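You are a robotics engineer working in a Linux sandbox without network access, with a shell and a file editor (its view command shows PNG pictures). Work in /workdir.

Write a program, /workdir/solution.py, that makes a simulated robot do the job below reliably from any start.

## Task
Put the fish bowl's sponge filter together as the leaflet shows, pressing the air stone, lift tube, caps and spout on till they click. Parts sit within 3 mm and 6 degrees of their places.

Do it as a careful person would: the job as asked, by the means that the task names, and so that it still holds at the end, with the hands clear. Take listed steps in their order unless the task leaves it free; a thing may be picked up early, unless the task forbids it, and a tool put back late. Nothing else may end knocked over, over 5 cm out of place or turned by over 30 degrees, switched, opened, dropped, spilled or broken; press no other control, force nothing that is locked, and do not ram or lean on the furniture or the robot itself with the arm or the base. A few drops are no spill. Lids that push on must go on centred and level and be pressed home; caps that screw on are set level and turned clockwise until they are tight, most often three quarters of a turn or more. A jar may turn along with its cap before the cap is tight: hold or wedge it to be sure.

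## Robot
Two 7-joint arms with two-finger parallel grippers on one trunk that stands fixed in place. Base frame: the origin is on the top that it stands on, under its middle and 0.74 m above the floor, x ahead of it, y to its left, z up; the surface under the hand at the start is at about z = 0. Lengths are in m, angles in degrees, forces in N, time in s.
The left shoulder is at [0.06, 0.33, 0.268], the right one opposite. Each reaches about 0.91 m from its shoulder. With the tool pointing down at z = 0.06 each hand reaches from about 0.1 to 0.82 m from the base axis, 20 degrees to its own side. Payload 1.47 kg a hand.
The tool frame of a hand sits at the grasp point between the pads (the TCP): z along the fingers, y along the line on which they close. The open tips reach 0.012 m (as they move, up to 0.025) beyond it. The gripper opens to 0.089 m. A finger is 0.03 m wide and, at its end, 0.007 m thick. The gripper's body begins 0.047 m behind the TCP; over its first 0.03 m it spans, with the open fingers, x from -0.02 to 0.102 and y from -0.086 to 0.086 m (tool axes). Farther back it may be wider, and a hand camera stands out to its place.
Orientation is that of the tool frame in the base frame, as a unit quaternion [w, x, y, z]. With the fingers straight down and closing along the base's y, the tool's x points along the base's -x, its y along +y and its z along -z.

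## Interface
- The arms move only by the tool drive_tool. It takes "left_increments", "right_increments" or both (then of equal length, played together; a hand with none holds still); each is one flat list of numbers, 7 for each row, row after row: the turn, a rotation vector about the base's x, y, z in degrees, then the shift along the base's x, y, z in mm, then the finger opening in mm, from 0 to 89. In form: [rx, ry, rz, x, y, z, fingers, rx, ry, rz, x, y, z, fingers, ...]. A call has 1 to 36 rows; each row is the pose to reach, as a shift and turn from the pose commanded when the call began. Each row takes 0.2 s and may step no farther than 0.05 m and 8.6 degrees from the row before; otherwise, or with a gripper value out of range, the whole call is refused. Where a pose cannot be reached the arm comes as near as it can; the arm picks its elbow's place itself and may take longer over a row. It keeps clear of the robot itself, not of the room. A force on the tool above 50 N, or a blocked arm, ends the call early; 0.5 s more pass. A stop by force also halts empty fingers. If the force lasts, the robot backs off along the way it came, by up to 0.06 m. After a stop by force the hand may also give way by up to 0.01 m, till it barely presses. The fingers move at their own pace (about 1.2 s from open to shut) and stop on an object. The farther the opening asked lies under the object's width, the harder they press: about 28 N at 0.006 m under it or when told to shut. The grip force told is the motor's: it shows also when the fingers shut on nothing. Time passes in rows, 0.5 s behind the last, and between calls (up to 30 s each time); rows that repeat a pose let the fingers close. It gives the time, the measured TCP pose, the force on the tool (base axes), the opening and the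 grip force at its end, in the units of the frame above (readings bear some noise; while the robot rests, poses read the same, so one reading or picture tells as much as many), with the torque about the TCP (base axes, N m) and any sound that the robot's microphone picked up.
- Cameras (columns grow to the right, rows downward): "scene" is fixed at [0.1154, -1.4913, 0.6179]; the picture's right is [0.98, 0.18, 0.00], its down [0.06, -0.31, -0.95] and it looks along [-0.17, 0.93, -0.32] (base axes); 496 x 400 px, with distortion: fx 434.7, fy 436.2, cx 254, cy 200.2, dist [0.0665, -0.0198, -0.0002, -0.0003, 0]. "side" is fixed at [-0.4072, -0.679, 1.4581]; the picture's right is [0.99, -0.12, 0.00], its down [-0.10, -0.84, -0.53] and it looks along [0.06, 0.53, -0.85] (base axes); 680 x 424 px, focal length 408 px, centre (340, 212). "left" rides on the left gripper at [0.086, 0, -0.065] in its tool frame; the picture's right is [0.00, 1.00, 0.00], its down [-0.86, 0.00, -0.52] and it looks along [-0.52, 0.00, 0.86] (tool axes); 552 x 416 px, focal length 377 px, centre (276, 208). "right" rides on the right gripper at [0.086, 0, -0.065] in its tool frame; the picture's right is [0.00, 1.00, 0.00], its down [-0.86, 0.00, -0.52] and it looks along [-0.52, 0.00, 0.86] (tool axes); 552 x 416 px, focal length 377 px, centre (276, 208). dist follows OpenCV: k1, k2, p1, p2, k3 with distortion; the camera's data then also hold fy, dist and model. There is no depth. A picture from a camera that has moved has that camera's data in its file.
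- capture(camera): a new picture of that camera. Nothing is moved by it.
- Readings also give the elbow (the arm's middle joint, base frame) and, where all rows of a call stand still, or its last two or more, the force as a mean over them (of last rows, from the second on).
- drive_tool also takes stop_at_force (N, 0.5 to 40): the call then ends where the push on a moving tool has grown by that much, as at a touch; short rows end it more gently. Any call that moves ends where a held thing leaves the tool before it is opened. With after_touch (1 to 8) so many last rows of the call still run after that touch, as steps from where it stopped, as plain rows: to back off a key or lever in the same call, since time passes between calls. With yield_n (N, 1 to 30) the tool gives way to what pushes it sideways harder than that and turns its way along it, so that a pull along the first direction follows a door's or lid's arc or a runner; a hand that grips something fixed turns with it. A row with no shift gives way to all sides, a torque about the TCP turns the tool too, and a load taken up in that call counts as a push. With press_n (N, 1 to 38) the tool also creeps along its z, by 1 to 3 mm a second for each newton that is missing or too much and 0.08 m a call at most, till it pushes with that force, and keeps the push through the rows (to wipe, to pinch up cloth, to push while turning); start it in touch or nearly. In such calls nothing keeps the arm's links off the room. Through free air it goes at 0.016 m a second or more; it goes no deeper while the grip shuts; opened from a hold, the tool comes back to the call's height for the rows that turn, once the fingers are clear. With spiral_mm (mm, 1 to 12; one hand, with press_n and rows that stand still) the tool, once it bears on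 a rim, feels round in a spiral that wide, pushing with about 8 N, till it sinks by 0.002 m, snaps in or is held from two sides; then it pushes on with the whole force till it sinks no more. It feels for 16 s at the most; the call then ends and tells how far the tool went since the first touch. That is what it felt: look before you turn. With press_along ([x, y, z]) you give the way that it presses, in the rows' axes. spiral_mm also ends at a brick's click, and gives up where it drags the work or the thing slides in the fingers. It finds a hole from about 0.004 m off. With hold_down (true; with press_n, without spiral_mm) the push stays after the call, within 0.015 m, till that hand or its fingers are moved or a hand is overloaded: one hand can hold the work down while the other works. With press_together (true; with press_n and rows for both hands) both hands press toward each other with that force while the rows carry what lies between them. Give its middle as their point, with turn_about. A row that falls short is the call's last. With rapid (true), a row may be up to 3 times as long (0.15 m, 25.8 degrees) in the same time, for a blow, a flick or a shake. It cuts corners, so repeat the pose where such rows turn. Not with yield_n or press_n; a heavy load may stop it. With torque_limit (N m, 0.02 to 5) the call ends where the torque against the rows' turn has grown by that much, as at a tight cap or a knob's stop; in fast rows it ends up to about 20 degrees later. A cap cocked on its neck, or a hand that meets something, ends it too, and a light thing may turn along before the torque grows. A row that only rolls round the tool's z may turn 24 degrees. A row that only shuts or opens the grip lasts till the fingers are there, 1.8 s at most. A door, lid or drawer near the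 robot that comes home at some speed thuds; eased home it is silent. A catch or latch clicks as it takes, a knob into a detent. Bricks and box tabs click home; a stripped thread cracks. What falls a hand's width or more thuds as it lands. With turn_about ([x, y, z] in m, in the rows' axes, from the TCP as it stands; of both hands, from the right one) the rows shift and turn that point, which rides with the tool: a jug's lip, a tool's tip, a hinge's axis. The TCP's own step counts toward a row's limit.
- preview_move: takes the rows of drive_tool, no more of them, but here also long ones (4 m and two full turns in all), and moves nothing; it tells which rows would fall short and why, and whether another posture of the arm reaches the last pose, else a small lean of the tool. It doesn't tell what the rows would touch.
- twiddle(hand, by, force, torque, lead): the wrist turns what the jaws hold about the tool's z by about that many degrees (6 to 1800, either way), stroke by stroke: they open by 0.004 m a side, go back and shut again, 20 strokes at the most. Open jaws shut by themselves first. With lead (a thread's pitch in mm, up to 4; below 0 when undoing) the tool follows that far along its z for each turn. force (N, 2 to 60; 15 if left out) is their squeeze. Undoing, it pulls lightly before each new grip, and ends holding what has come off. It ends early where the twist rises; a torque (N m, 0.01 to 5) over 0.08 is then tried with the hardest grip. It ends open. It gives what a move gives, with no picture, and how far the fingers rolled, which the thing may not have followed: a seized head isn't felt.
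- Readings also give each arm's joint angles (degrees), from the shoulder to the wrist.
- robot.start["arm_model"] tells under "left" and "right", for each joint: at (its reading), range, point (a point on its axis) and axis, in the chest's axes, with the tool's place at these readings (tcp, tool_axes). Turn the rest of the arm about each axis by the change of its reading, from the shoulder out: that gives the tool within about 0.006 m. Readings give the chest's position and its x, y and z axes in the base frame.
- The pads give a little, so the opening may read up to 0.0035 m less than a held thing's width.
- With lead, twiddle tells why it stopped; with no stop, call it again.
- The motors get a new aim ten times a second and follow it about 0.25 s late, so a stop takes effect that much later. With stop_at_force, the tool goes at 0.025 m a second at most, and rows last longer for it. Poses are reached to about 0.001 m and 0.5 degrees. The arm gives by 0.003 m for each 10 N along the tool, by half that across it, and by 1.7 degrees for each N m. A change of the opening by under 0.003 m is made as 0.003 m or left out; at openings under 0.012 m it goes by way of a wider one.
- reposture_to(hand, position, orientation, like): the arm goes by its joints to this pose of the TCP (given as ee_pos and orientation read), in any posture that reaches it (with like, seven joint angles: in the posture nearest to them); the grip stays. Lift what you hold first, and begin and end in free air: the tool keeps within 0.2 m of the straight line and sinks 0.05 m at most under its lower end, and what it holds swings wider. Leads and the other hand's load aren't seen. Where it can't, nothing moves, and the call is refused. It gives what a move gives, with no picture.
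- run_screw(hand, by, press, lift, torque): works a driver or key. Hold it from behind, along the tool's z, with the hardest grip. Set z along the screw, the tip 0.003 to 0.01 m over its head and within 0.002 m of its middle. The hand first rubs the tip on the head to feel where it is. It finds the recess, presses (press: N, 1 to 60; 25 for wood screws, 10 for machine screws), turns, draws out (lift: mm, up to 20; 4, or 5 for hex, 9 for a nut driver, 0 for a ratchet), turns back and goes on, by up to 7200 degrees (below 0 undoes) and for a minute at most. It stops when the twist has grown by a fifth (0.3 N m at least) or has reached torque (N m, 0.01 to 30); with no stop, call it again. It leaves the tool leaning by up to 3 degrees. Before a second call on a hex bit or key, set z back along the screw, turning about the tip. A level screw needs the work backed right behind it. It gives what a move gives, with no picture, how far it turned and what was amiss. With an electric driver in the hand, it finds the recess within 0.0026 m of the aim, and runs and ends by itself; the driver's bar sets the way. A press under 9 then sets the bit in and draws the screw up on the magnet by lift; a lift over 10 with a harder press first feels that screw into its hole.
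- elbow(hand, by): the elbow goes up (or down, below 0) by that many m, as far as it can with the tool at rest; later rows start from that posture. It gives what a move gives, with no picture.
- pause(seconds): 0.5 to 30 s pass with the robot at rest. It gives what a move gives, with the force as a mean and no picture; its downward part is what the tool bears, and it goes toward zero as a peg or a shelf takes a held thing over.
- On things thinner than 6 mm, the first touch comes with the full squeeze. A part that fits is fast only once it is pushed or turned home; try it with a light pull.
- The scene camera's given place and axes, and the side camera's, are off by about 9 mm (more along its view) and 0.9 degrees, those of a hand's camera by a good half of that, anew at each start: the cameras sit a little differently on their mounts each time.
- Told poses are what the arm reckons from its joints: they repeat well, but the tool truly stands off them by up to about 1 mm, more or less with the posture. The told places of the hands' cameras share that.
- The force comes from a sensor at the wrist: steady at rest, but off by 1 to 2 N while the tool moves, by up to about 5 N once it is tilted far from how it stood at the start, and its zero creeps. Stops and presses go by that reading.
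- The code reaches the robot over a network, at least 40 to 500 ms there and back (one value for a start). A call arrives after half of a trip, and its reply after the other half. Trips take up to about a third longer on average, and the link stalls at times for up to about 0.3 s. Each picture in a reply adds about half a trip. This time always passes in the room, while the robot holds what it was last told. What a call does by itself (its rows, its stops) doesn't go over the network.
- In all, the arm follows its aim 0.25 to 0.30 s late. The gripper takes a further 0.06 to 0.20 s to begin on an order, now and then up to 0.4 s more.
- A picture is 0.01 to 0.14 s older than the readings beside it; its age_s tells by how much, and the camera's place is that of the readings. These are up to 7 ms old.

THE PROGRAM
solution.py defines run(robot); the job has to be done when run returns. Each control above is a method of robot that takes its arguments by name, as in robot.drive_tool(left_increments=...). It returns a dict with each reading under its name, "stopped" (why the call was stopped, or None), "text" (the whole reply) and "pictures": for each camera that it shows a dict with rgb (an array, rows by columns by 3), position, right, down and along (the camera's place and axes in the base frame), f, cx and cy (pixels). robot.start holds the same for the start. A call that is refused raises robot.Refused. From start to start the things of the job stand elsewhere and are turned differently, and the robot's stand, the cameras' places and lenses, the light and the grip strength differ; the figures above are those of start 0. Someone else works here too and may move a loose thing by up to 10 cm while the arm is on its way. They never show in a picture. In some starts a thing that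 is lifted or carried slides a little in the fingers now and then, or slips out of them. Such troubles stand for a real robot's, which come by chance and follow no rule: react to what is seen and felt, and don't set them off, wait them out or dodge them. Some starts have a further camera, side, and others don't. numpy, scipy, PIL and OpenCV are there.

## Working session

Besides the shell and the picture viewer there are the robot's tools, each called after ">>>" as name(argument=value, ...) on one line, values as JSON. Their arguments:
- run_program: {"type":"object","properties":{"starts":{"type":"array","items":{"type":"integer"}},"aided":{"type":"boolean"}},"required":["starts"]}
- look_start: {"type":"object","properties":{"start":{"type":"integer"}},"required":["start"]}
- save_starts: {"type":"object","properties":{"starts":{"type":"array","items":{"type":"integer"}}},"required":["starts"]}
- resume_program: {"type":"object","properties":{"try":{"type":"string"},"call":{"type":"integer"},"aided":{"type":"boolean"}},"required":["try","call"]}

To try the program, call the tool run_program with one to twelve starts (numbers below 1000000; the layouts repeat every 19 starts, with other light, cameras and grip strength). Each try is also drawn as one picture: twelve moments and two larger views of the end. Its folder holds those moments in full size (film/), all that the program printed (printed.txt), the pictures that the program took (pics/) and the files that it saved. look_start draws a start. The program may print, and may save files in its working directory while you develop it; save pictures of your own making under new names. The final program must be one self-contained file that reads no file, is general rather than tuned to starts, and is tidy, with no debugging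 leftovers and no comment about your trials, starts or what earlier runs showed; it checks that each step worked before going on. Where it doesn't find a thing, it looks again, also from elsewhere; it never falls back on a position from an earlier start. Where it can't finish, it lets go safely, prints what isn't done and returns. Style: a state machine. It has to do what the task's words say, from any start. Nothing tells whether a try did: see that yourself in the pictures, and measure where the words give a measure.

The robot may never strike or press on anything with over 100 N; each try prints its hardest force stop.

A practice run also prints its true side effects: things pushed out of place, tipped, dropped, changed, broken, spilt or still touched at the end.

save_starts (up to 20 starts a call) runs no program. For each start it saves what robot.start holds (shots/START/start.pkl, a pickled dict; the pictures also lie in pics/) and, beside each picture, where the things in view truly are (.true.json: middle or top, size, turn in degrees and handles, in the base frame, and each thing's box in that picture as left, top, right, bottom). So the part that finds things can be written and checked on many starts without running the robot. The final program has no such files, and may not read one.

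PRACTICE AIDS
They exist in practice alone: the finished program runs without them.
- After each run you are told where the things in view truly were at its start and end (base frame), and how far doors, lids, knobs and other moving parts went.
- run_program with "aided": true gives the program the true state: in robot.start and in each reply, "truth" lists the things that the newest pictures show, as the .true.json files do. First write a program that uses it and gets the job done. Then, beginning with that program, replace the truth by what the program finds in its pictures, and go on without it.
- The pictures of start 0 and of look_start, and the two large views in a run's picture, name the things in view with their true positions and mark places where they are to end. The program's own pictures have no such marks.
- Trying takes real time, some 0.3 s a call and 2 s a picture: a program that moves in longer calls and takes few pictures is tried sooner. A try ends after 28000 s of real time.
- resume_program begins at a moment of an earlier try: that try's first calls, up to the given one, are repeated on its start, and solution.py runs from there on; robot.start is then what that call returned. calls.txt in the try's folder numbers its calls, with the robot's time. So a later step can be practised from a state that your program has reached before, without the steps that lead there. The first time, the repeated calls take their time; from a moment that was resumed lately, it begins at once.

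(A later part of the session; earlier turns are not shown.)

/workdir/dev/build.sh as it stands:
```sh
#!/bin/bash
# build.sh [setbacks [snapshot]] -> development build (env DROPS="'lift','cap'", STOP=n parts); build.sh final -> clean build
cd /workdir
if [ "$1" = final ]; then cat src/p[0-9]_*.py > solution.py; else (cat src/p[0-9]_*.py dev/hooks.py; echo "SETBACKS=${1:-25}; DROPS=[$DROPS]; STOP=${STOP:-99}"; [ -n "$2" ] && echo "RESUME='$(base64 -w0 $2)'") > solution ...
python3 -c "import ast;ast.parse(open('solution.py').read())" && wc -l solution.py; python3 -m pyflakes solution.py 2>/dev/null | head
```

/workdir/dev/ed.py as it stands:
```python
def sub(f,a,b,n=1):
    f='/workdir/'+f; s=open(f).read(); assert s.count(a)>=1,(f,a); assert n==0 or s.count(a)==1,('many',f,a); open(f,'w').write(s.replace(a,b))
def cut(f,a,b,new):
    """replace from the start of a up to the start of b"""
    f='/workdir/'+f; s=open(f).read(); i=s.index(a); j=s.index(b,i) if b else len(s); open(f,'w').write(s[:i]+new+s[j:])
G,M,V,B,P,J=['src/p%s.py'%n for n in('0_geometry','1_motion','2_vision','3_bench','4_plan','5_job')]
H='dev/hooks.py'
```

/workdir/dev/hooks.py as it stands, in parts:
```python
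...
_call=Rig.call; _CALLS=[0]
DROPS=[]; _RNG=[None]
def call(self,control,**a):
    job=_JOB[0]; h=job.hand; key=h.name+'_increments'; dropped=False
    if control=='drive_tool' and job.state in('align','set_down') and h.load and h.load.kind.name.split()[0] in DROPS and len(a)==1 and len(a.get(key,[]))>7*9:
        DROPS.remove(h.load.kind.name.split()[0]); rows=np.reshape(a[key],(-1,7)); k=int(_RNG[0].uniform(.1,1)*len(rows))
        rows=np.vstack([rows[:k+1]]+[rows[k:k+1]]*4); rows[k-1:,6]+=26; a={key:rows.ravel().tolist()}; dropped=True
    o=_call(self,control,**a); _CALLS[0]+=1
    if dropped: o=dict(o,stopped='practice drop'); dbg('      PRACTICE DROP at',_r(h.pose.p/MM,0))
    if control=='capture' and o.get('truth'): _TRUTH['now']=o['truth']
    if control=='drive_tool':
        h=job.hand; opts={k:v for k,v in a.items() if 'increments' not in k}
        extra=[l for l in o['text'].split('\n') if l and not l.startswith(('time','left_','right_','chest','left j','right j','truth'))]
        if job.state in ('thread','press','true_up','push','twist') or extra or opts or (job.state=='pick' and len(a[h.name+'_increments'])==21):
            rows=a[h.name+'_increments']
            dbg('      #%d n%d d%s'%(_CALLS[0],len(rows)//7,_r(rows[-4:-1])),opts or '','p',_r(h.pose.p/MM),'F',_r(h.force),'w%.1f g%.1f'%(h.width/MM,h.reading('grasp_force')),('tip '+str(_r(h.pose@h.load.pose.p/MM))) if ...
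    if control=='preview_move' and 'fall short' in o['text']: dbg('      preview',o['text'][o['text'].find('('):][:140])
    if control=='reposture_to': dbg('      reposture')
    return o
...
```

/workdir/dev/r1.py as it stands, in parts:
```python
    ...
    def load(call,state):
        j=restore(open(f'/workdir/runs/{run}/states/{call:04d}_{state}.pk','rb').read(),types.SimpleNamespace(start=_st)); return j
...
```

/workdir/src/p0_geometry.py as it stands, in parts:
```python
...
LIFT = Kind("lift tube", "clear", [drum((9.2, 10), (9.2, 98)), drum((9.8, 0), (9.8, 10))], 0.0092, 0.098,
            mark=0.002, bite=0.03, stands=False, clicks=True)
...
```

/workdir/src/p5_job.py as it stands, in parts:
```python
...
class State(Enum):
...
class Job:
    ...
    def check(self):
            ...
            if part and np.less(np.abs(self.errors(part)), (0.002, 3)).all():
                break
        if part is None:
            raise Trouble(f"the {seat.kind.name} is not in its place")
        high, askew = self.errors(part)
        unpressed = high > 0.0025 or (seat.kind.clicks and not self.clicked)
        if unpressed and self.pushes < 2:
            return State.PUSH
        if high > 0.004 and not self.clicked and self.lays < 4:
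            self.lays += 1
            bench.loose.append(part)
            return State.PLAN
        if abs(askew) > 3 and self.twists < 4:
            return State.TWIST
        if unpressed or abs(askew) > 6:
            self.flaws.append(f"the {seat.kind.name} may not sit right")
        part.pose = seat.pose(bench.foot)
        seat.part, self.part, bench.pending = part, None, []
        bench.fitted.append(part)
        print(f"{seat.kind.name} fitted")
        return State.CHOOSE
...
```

View /tmp/m.png

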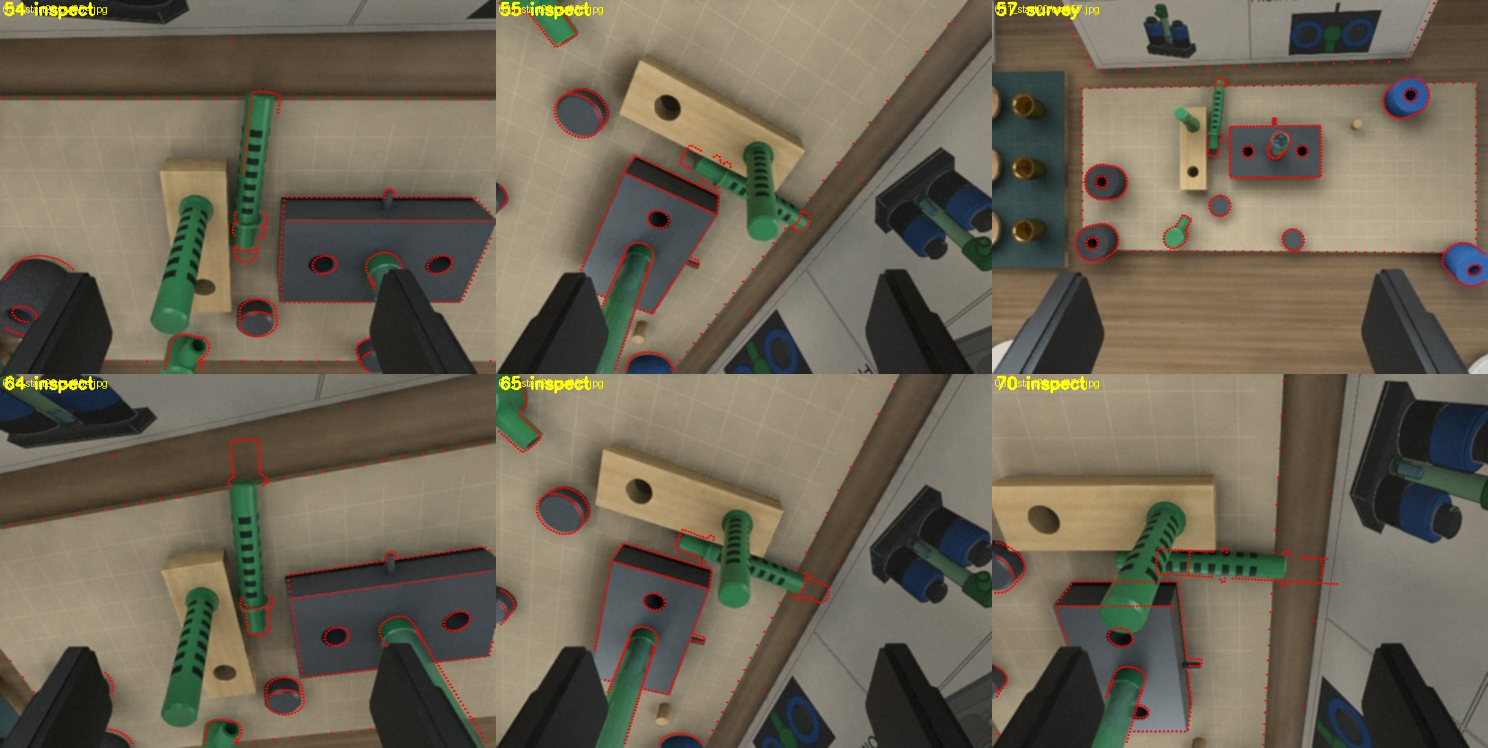

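```bash
cd /workdir; python3 - <<'E'
exec(open('dev/ed.py').read())
sub(J,"""        if high > 0.004 and not self.clicked and self.lays < 4:
            self.lays += 1
            bench.loose.append(part)
            return State.PLAN
""","""        if (high > 0.004 or seat.kind is LIFT) and not self.clicked and self.lays < 4:
            self.lays += 1
            bench.loose.append(part)
            return State.INSPECT if seat.kind is LIFT else State.PLAN
""")
cut(H,"    if control=='drive_tool' and job.state in('align','set_down') and h.load","    o=_call(self,control,**a)","""    name=h.load.kind.name.split()[0] if h.load else ''
    if control=='drive_tool' and job.state in('pick','align','set_down') and name in DROPS and len(a)==1 and len(a.get(key,[]))>7*3 and _RNG[0].uniform()<.6:
        DROPS.remove(name); rows=np.reshape(a[key],(-1,7)); k=int(_RNG[0].uniform(.1,1 if job.state=='pick' else .7)*len(rows))
        rows=np.vstack([rows[:k+1]]+[rows[k:k+1]]*9); rows[k:k+5,6]+=14 if name not in('coarse','fine') else 22; rows[:,6]=np.minimum(rows[:,6],89); a={key:rows.ravel().tolist()}; dropped=True
""")
E
dev/build.sh; cat src/p1_motion.py | sed -n 95,367p
```

```text
2552 solution.py
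    speeds = np.r_[0.3, 0.7, np.ones(max(0, count - 2)), 0.7, 0.3] if ease else np.ones(count)
    rows = []
    for mark in np.cumsum(speeds) / speeds.sum() * marks[-1]:
        k = min(np.searchsorted(marks, mark, "right"), len(lengths)) - 1
        rows.append(path[k].blend(path[k + 1], min(1.0, (mark - marks[k]) / lengths[k])))
    return rows


class Hand:
    """One arm with its gripper and its camera."""
    OPEN = 0.088
    MARGINS = (0.014, 0.006)
    CEILING = 0.42

    def __init__(self, rig, name):
        start = rig.robot.start
        self.rig, self.name = rig, name
        self.chain = Chain(start["arm_model"][name],
                           Pose(start["chest position"], np.array(start["chest axes"], float).T))
        self.side = float(np.sign(self.chain.shoulder[1]))
        self.told_mount = self.pose.inverse() @ camera_pose(start["pictures"][name])
        self.mount = self.told_mount
        self.calibrated = False
        self.tint = None
        self.opening = self.OPEN
        self.load = None
        self.trail, self.barred = [], []

    def reading(self, key):
        return self.rig.readings[f"{self.name}_{key}"]

    @property
    def pose(self):
        w, x, y, z = self.reading("orientation")
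        return Pose(self.reading("ee_pos"), Rotation.from_quat([x, y, z, w]).as_matrix())

    @property
    def joints(self):
        return np.array(self.reading("joint angles"), float)

    @property
    def width(self):
        return float(self.reading("gripper_width"))

    @property
    def force(self):
        return np.array(self.reading("force"), float)

    @property
    def is_propped(self):
        """Whether something between the fingers pushes back."""
        return self.width > self.opening + 0.0025 or self.reading("grasp_force") > 1.0

    def skin(self, opening=None):
        """Points all over the hand and what it holds, in the tool's frame."""
        width = round((self.width if opening is None else opening) / MM)
        load = [self.load.pose @ kind_skin(self.load.kind)] if self.load else []
        return np.vstack([finger_skin(width), bulk_skin(width)] + load)

    def increments(self, rows, origin):
        """Rows in the robot's form; their turns run on past half a circle."""
        values, last = [], np.zeros(3)
        for row in rows:
            vector = turn_vector(row.R @ origin.R.T)
            last = min(vector, vector - 360 * unit(vector), key=lambda v: norm(v - last))
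            values += [*last, *(row.p - origin.p) / MM, self.opening / MM]
        return {f"{self.name}_increments": [float(value) for value in values]}

    def drive(self, rows, **options):
        """Plays poses, reckoned from the measured one. Tells whether all of them were reached."""
        origin = self.pose
        while rows:
            batch = list(itertools.takewhile(lambda row: norm(turn_vector(row.R @ origin.R.T)) < 150, rows[:36]))
            reply = self.rig.call("drive_tool", **self.increments(batch, origin), **options)
            if reply["stopped"] or "out of reach" in reply["text"]:
                return False
            origin, rows = batch[-1], rows[len(batch):]
        return True

    def preview(self, rows):
        """What the robot foresees for the rows."""
        picks = np.unique(np.linspace(0, len(rows) - 1, 36).round().astype(int))
        try:
            return self.rig.call("preview_move", **self.increments([rows[k] for k in picks], self.pose))["text"]
        except Trouble:
            return "they fall short"

    def can_follow(self, rows):
        return "fall short" not in self.preview(rows)

    def move(self, goal, step=0.02, **options):
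        """A straight move."""
        guarded = "stop_at_force" in options
        return self.drive(spaced([self.pose, goal], step, ease=not guarded), **options)

    def settle(self, goal, point=(0, 0, 0.02), tolerance=(0.0005, 0.0005, 0.0007)):
        """Takes out what is left between the measured pose and the goal, at a point in the tool's frame."""
        for _ in range(3):
            pose = self.pose
            miss, askew = goal @ point - pose @ point, norm(turn_vector(goal.R @ pose.R.T)) > 1.0
            if norm(miss / tolerance) < 1 and not askew:
                return
            end = goal if askew else pose.shifted(miss)
            self.drive(spaced([pose, end], 0.005, ease=False) + [end])

    def feel(self, goal, slow_end, force=3.0):
        """Goes straight to a pose, slowly over the last stretch. Tells whether it got there untouched."""
        start = self.pose
        brake = start.blend(goal, max(0.0, 1 - slow_end / max(norm(goal.p - start.p), 1e-6)))
        rows = spaced([start, brake], 0.004, 2, ease=False) + spaced([brake, goal], 0.001, 1, ease=False)
        return self.drive(rows, stop_at_force=force)

    def sink(self, way, slow_end, force):
        return self.feel(self.pose.shifted(-way * Z), slow_end, force)

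    def spiral(self, force):
        """Feels round on a rim till what the hand holds sinks in."""
        self.drive([self.pose] * 2, press_n=force, spiral_mm=4, press_along=[0, 0, -1])

    def press(self, way, most, unloaded):
        """Pushes down in small steps till a click, keeping the push straight although the arm gives."""
        line, clicks = self.pose, self.rig.clicks()
        outward = unit(level(line.p - self.chain.shoulder))
        for _ in range(30):
            pose, force = self.pose, self.force - unloaded
            if self.rig.clicks() > clicks or force[2] > most or pose.p[2] < line.p[2] - way:
                return
            aside = 0.5 * level(line.p - pose.p) + 0.00015 * level(force) - 0.0006 * outward * (force[2] > 2)
            if not self.drive([Pose(pose.p + aside - 0.0015 * Z, line.R)] * 2):
                return

    def relax(self, unloaded):
        """Gives way till nothing pushes on the tool."""
        for _ in range(6):
            force = self.force - unloaded
            if norm(force) < 2.0:
                return
            outward = unit(level(self.pose.p - self.chain.shoulder))
            self.drive([self.pose.shifted(0.00015 * force + force[2] * (0.00025 * Z + 0.00018 * outward))] * 2)

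    def fingers(self, opening):
        self.opening = float(np.clip(opening, 0, self.OPEN))
        self.drive([self.pose] * 3)

    def grip(self, opening):
        """Closes the fingers and waits till they are still; a sponge swings between them at first."""
        self.fingers(opening)
        for _ in range(4):
            width = self.width
            self.rig.call("pause", seconds=1.0)
            if abs(self.width - width) < 0.0006:
                return

    def between(self, a, b, share):
        """A point on the way from a to b: straight, or round the arm's own base if that is near."""
        base = level(self.chain.shoulder)
        point = a + share * (b - a)
        least = min(0.36, (1 - share) * norm(level(a) - base) + share * norm(level(b) - base))
        return point + unit(level(point) - base) * max(0, least - norm(level(point) - base))

    def routes(self, goal, joints):
        """Paths to a pose, the wrist turning the way that it has room for."""
        start = self.pose
        (lean0, yaw0), (lean1, yaw1) = lean_and_yaw(start.R), lean_and_yaw(goal.R)
        bearing = heading(goal.p - self.chain.shoulder) - heading(start.p - self.chain.shoulder)
        roll = (joints[6] - self.joints[6]) * self.side + wrap(bearing)
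        sweep = roll + wrap(yaw1 - yaw0 - roll)
        middle = (start.p + goal.p) / 2
        open_air = np.array([0.3, np.clip(middle[1] * self.side, -0.1, 0.1) * self.side, middle[2]])
        for stops in ([(start.p, 0), (goal.p, 1)],
                      [(start.p, 0), (open_air, 0.5), (goal.p, 1)],
                      [(start.p, 0), (open_air, 0), (open_air, 1), (goal.p, 1)]):
            path = []
            for (a, share_a), (b, share_b) in zip(stops, stops[1:]):
                count = 2 + int(max(norm(b - a) / 0.01, abs(sweep * (share_b - share_a)) / 5,
                                    norm(lean1 - lean0) / 3))
                for k in np.linspace(0, 1, count):
                    share = share_a + k * (share_b - share_a)
                    path.append(Pose(self.between(a, b, k),
                                     tool_axes(yaw0 + share * sweep, lean0 + share * (lean1 - lean0))))
            yield path

    def raised(self, path, relief):
        """The path, lifted over all that stands under it; None where it can't be."""
        skin = np.vstack([self.skin(), self.skin(self.opening)[::3]])
        ceiling = max(self.CEILING, path[0].p[2], path[-1].p[2]) + 0.001
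        options = np.array([pose.p[2] + np.maximum(0, self.MARGINS[0] - np.array(relief.gaps(pose @ skin, self.MARGINS)))
                            for pose in path])
        needed = np.where(options < ceiling, options, -1).max(1)
        if needed.min() < 0:
            return None
        needed = cv2.dilate(needed[:, None], np.ones((5, 1)))[:, 0]
        heights = np.minimum(np.maximum.accumulate(needed), np.maximum.accumulate(needed[::-1])[::-1])
        return [path[0]] + [pose.shifted((z - pose.p[2]) * Z) for pose, z in zip(path, heights)] + [path[-1]]

    def travel(self, goal, relief):
        """Goes to a pose in free air, over the top of all that is in the way."""
        joints = self.chain.solve(goal)
        if joints is not None:
            if self.load is None and self.contorted():
                self.unwind(goal, relief)
            for remedy in (self.retrace, self.unwind, None):
                if any(self.follow(route, relief) for route in self.routes(goal, joints)):
                    return
                if remedy is None or "no clear posture" in self.preview([goal]):
                    break
                remedy(goal, relief)
        self.barred.append(goal)
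        raise NoWay(f"the {self.name} arm finds no way there")

    def follow(self, path, relief):
        """Drives along a path, lifted as far as it has to be, if the arm can do that."""
        path = self.raised(path, relief)
        if path is None:
            return False
        rows = spaced(path, 0.04 if self.load is None else 0.025)
        if not self.can_follow(rows):
            return False
        if not self.drive(rows + rows[-1:]):
            raise Trouble(f"the {self.name} arm was stopped on its way")
        self.trail = rows[::-1][:14]
        return True

    def retrace(self, goal, relief):
        """Backs out of a tight place along the way that led there."""
        if self.trail and norm(self.trail[0].p - self.pose.p) < 0.05:
            rows = spaced([self.pose] + self.trail, 0.02)
            if all(relief.gap(row @ self.skin(), 0.004) > 0.004 for row in rows[3:]) and self.can_follow(rows):
                self.drive(rows)
        self.trail = []

    def contorted(self):
        """Whether the elbow has drifted far aside, or a joint close to its end."""
        joints, upright = self.joints, self.chain.solve(self.pose)
        if upright is None or np.abs(joints[[0, 2, 4]]).max() > 140:
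            return upright is not None
        return norm(self.chain.forward(joints)[1][3] - self.chain.forward(upright)[1][3]) > 0.17

    def unwind(self, goal, relief):
        """Rises into the open and takes a fresh posture there, turned like the goal."""
        start = self.pose
        spot = np.array([0.3, 0.08 * self.side, 0.33])
        for axes, height in itertools.product((start.R, tool_axes(lean_and_yaw(start.R)[1])), (0.33, start.p[2])):
            turned = [start.blend(Pose(level(spot) + height * Z, axes), k) for k in np.linspace(0, 1, 30)]
            path = [Pose(self.between(start.p, turned[-1].p, k / 29), pose.R) for k, pose in enumerate(turned)]
            if self.follow(path + [Pose(spot, axes)], relief):
                break
        if self.pose.p[2] < 0.28:
            raise Trouble(f"the {self.name} arm can't get into the open")
        for yaw in (lean_and_yaw(goal.R)[1], 90 * self.side):
            fresh = Pose(spot, tool_axes(yaw))
            joints = self.chain.solve(fresh)
            if joints is not None:
                x, y, z, w = Rotation.from_matrix(fresh.R).as_quat()
                self.rig.call("reposture_to", hand=self.name, position=spot.tolist(),
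                              orientation=[float(v) for v in (w, x, y, z)], like=joints.tolist())
                return

    @property
    def parking(self):
        return Pose(level(self.chain.shoulder) + [0.08, 0.46 * self.side, 0.34], tool_axes(-120 * self.side))

    def view_pose(self, target, distance, bearing, slant):
        """The tool's pose that has the camera look at a target from a bearing, slanted from above."""
        along = -(np.sin(np.radians(slant)) * toward(bearing) + np.cos(np.radians(slant)) * Z)
        right = toward(bearing - 90)
        camera = Pose(target - distance * along, np.c_[right, np.cross(along, right), along])
        return camera @ self.mount.inverse()

    def look(self):
        return View(self.rig.call("capture", camera=self.name)["pictures"][self.name], self)
```

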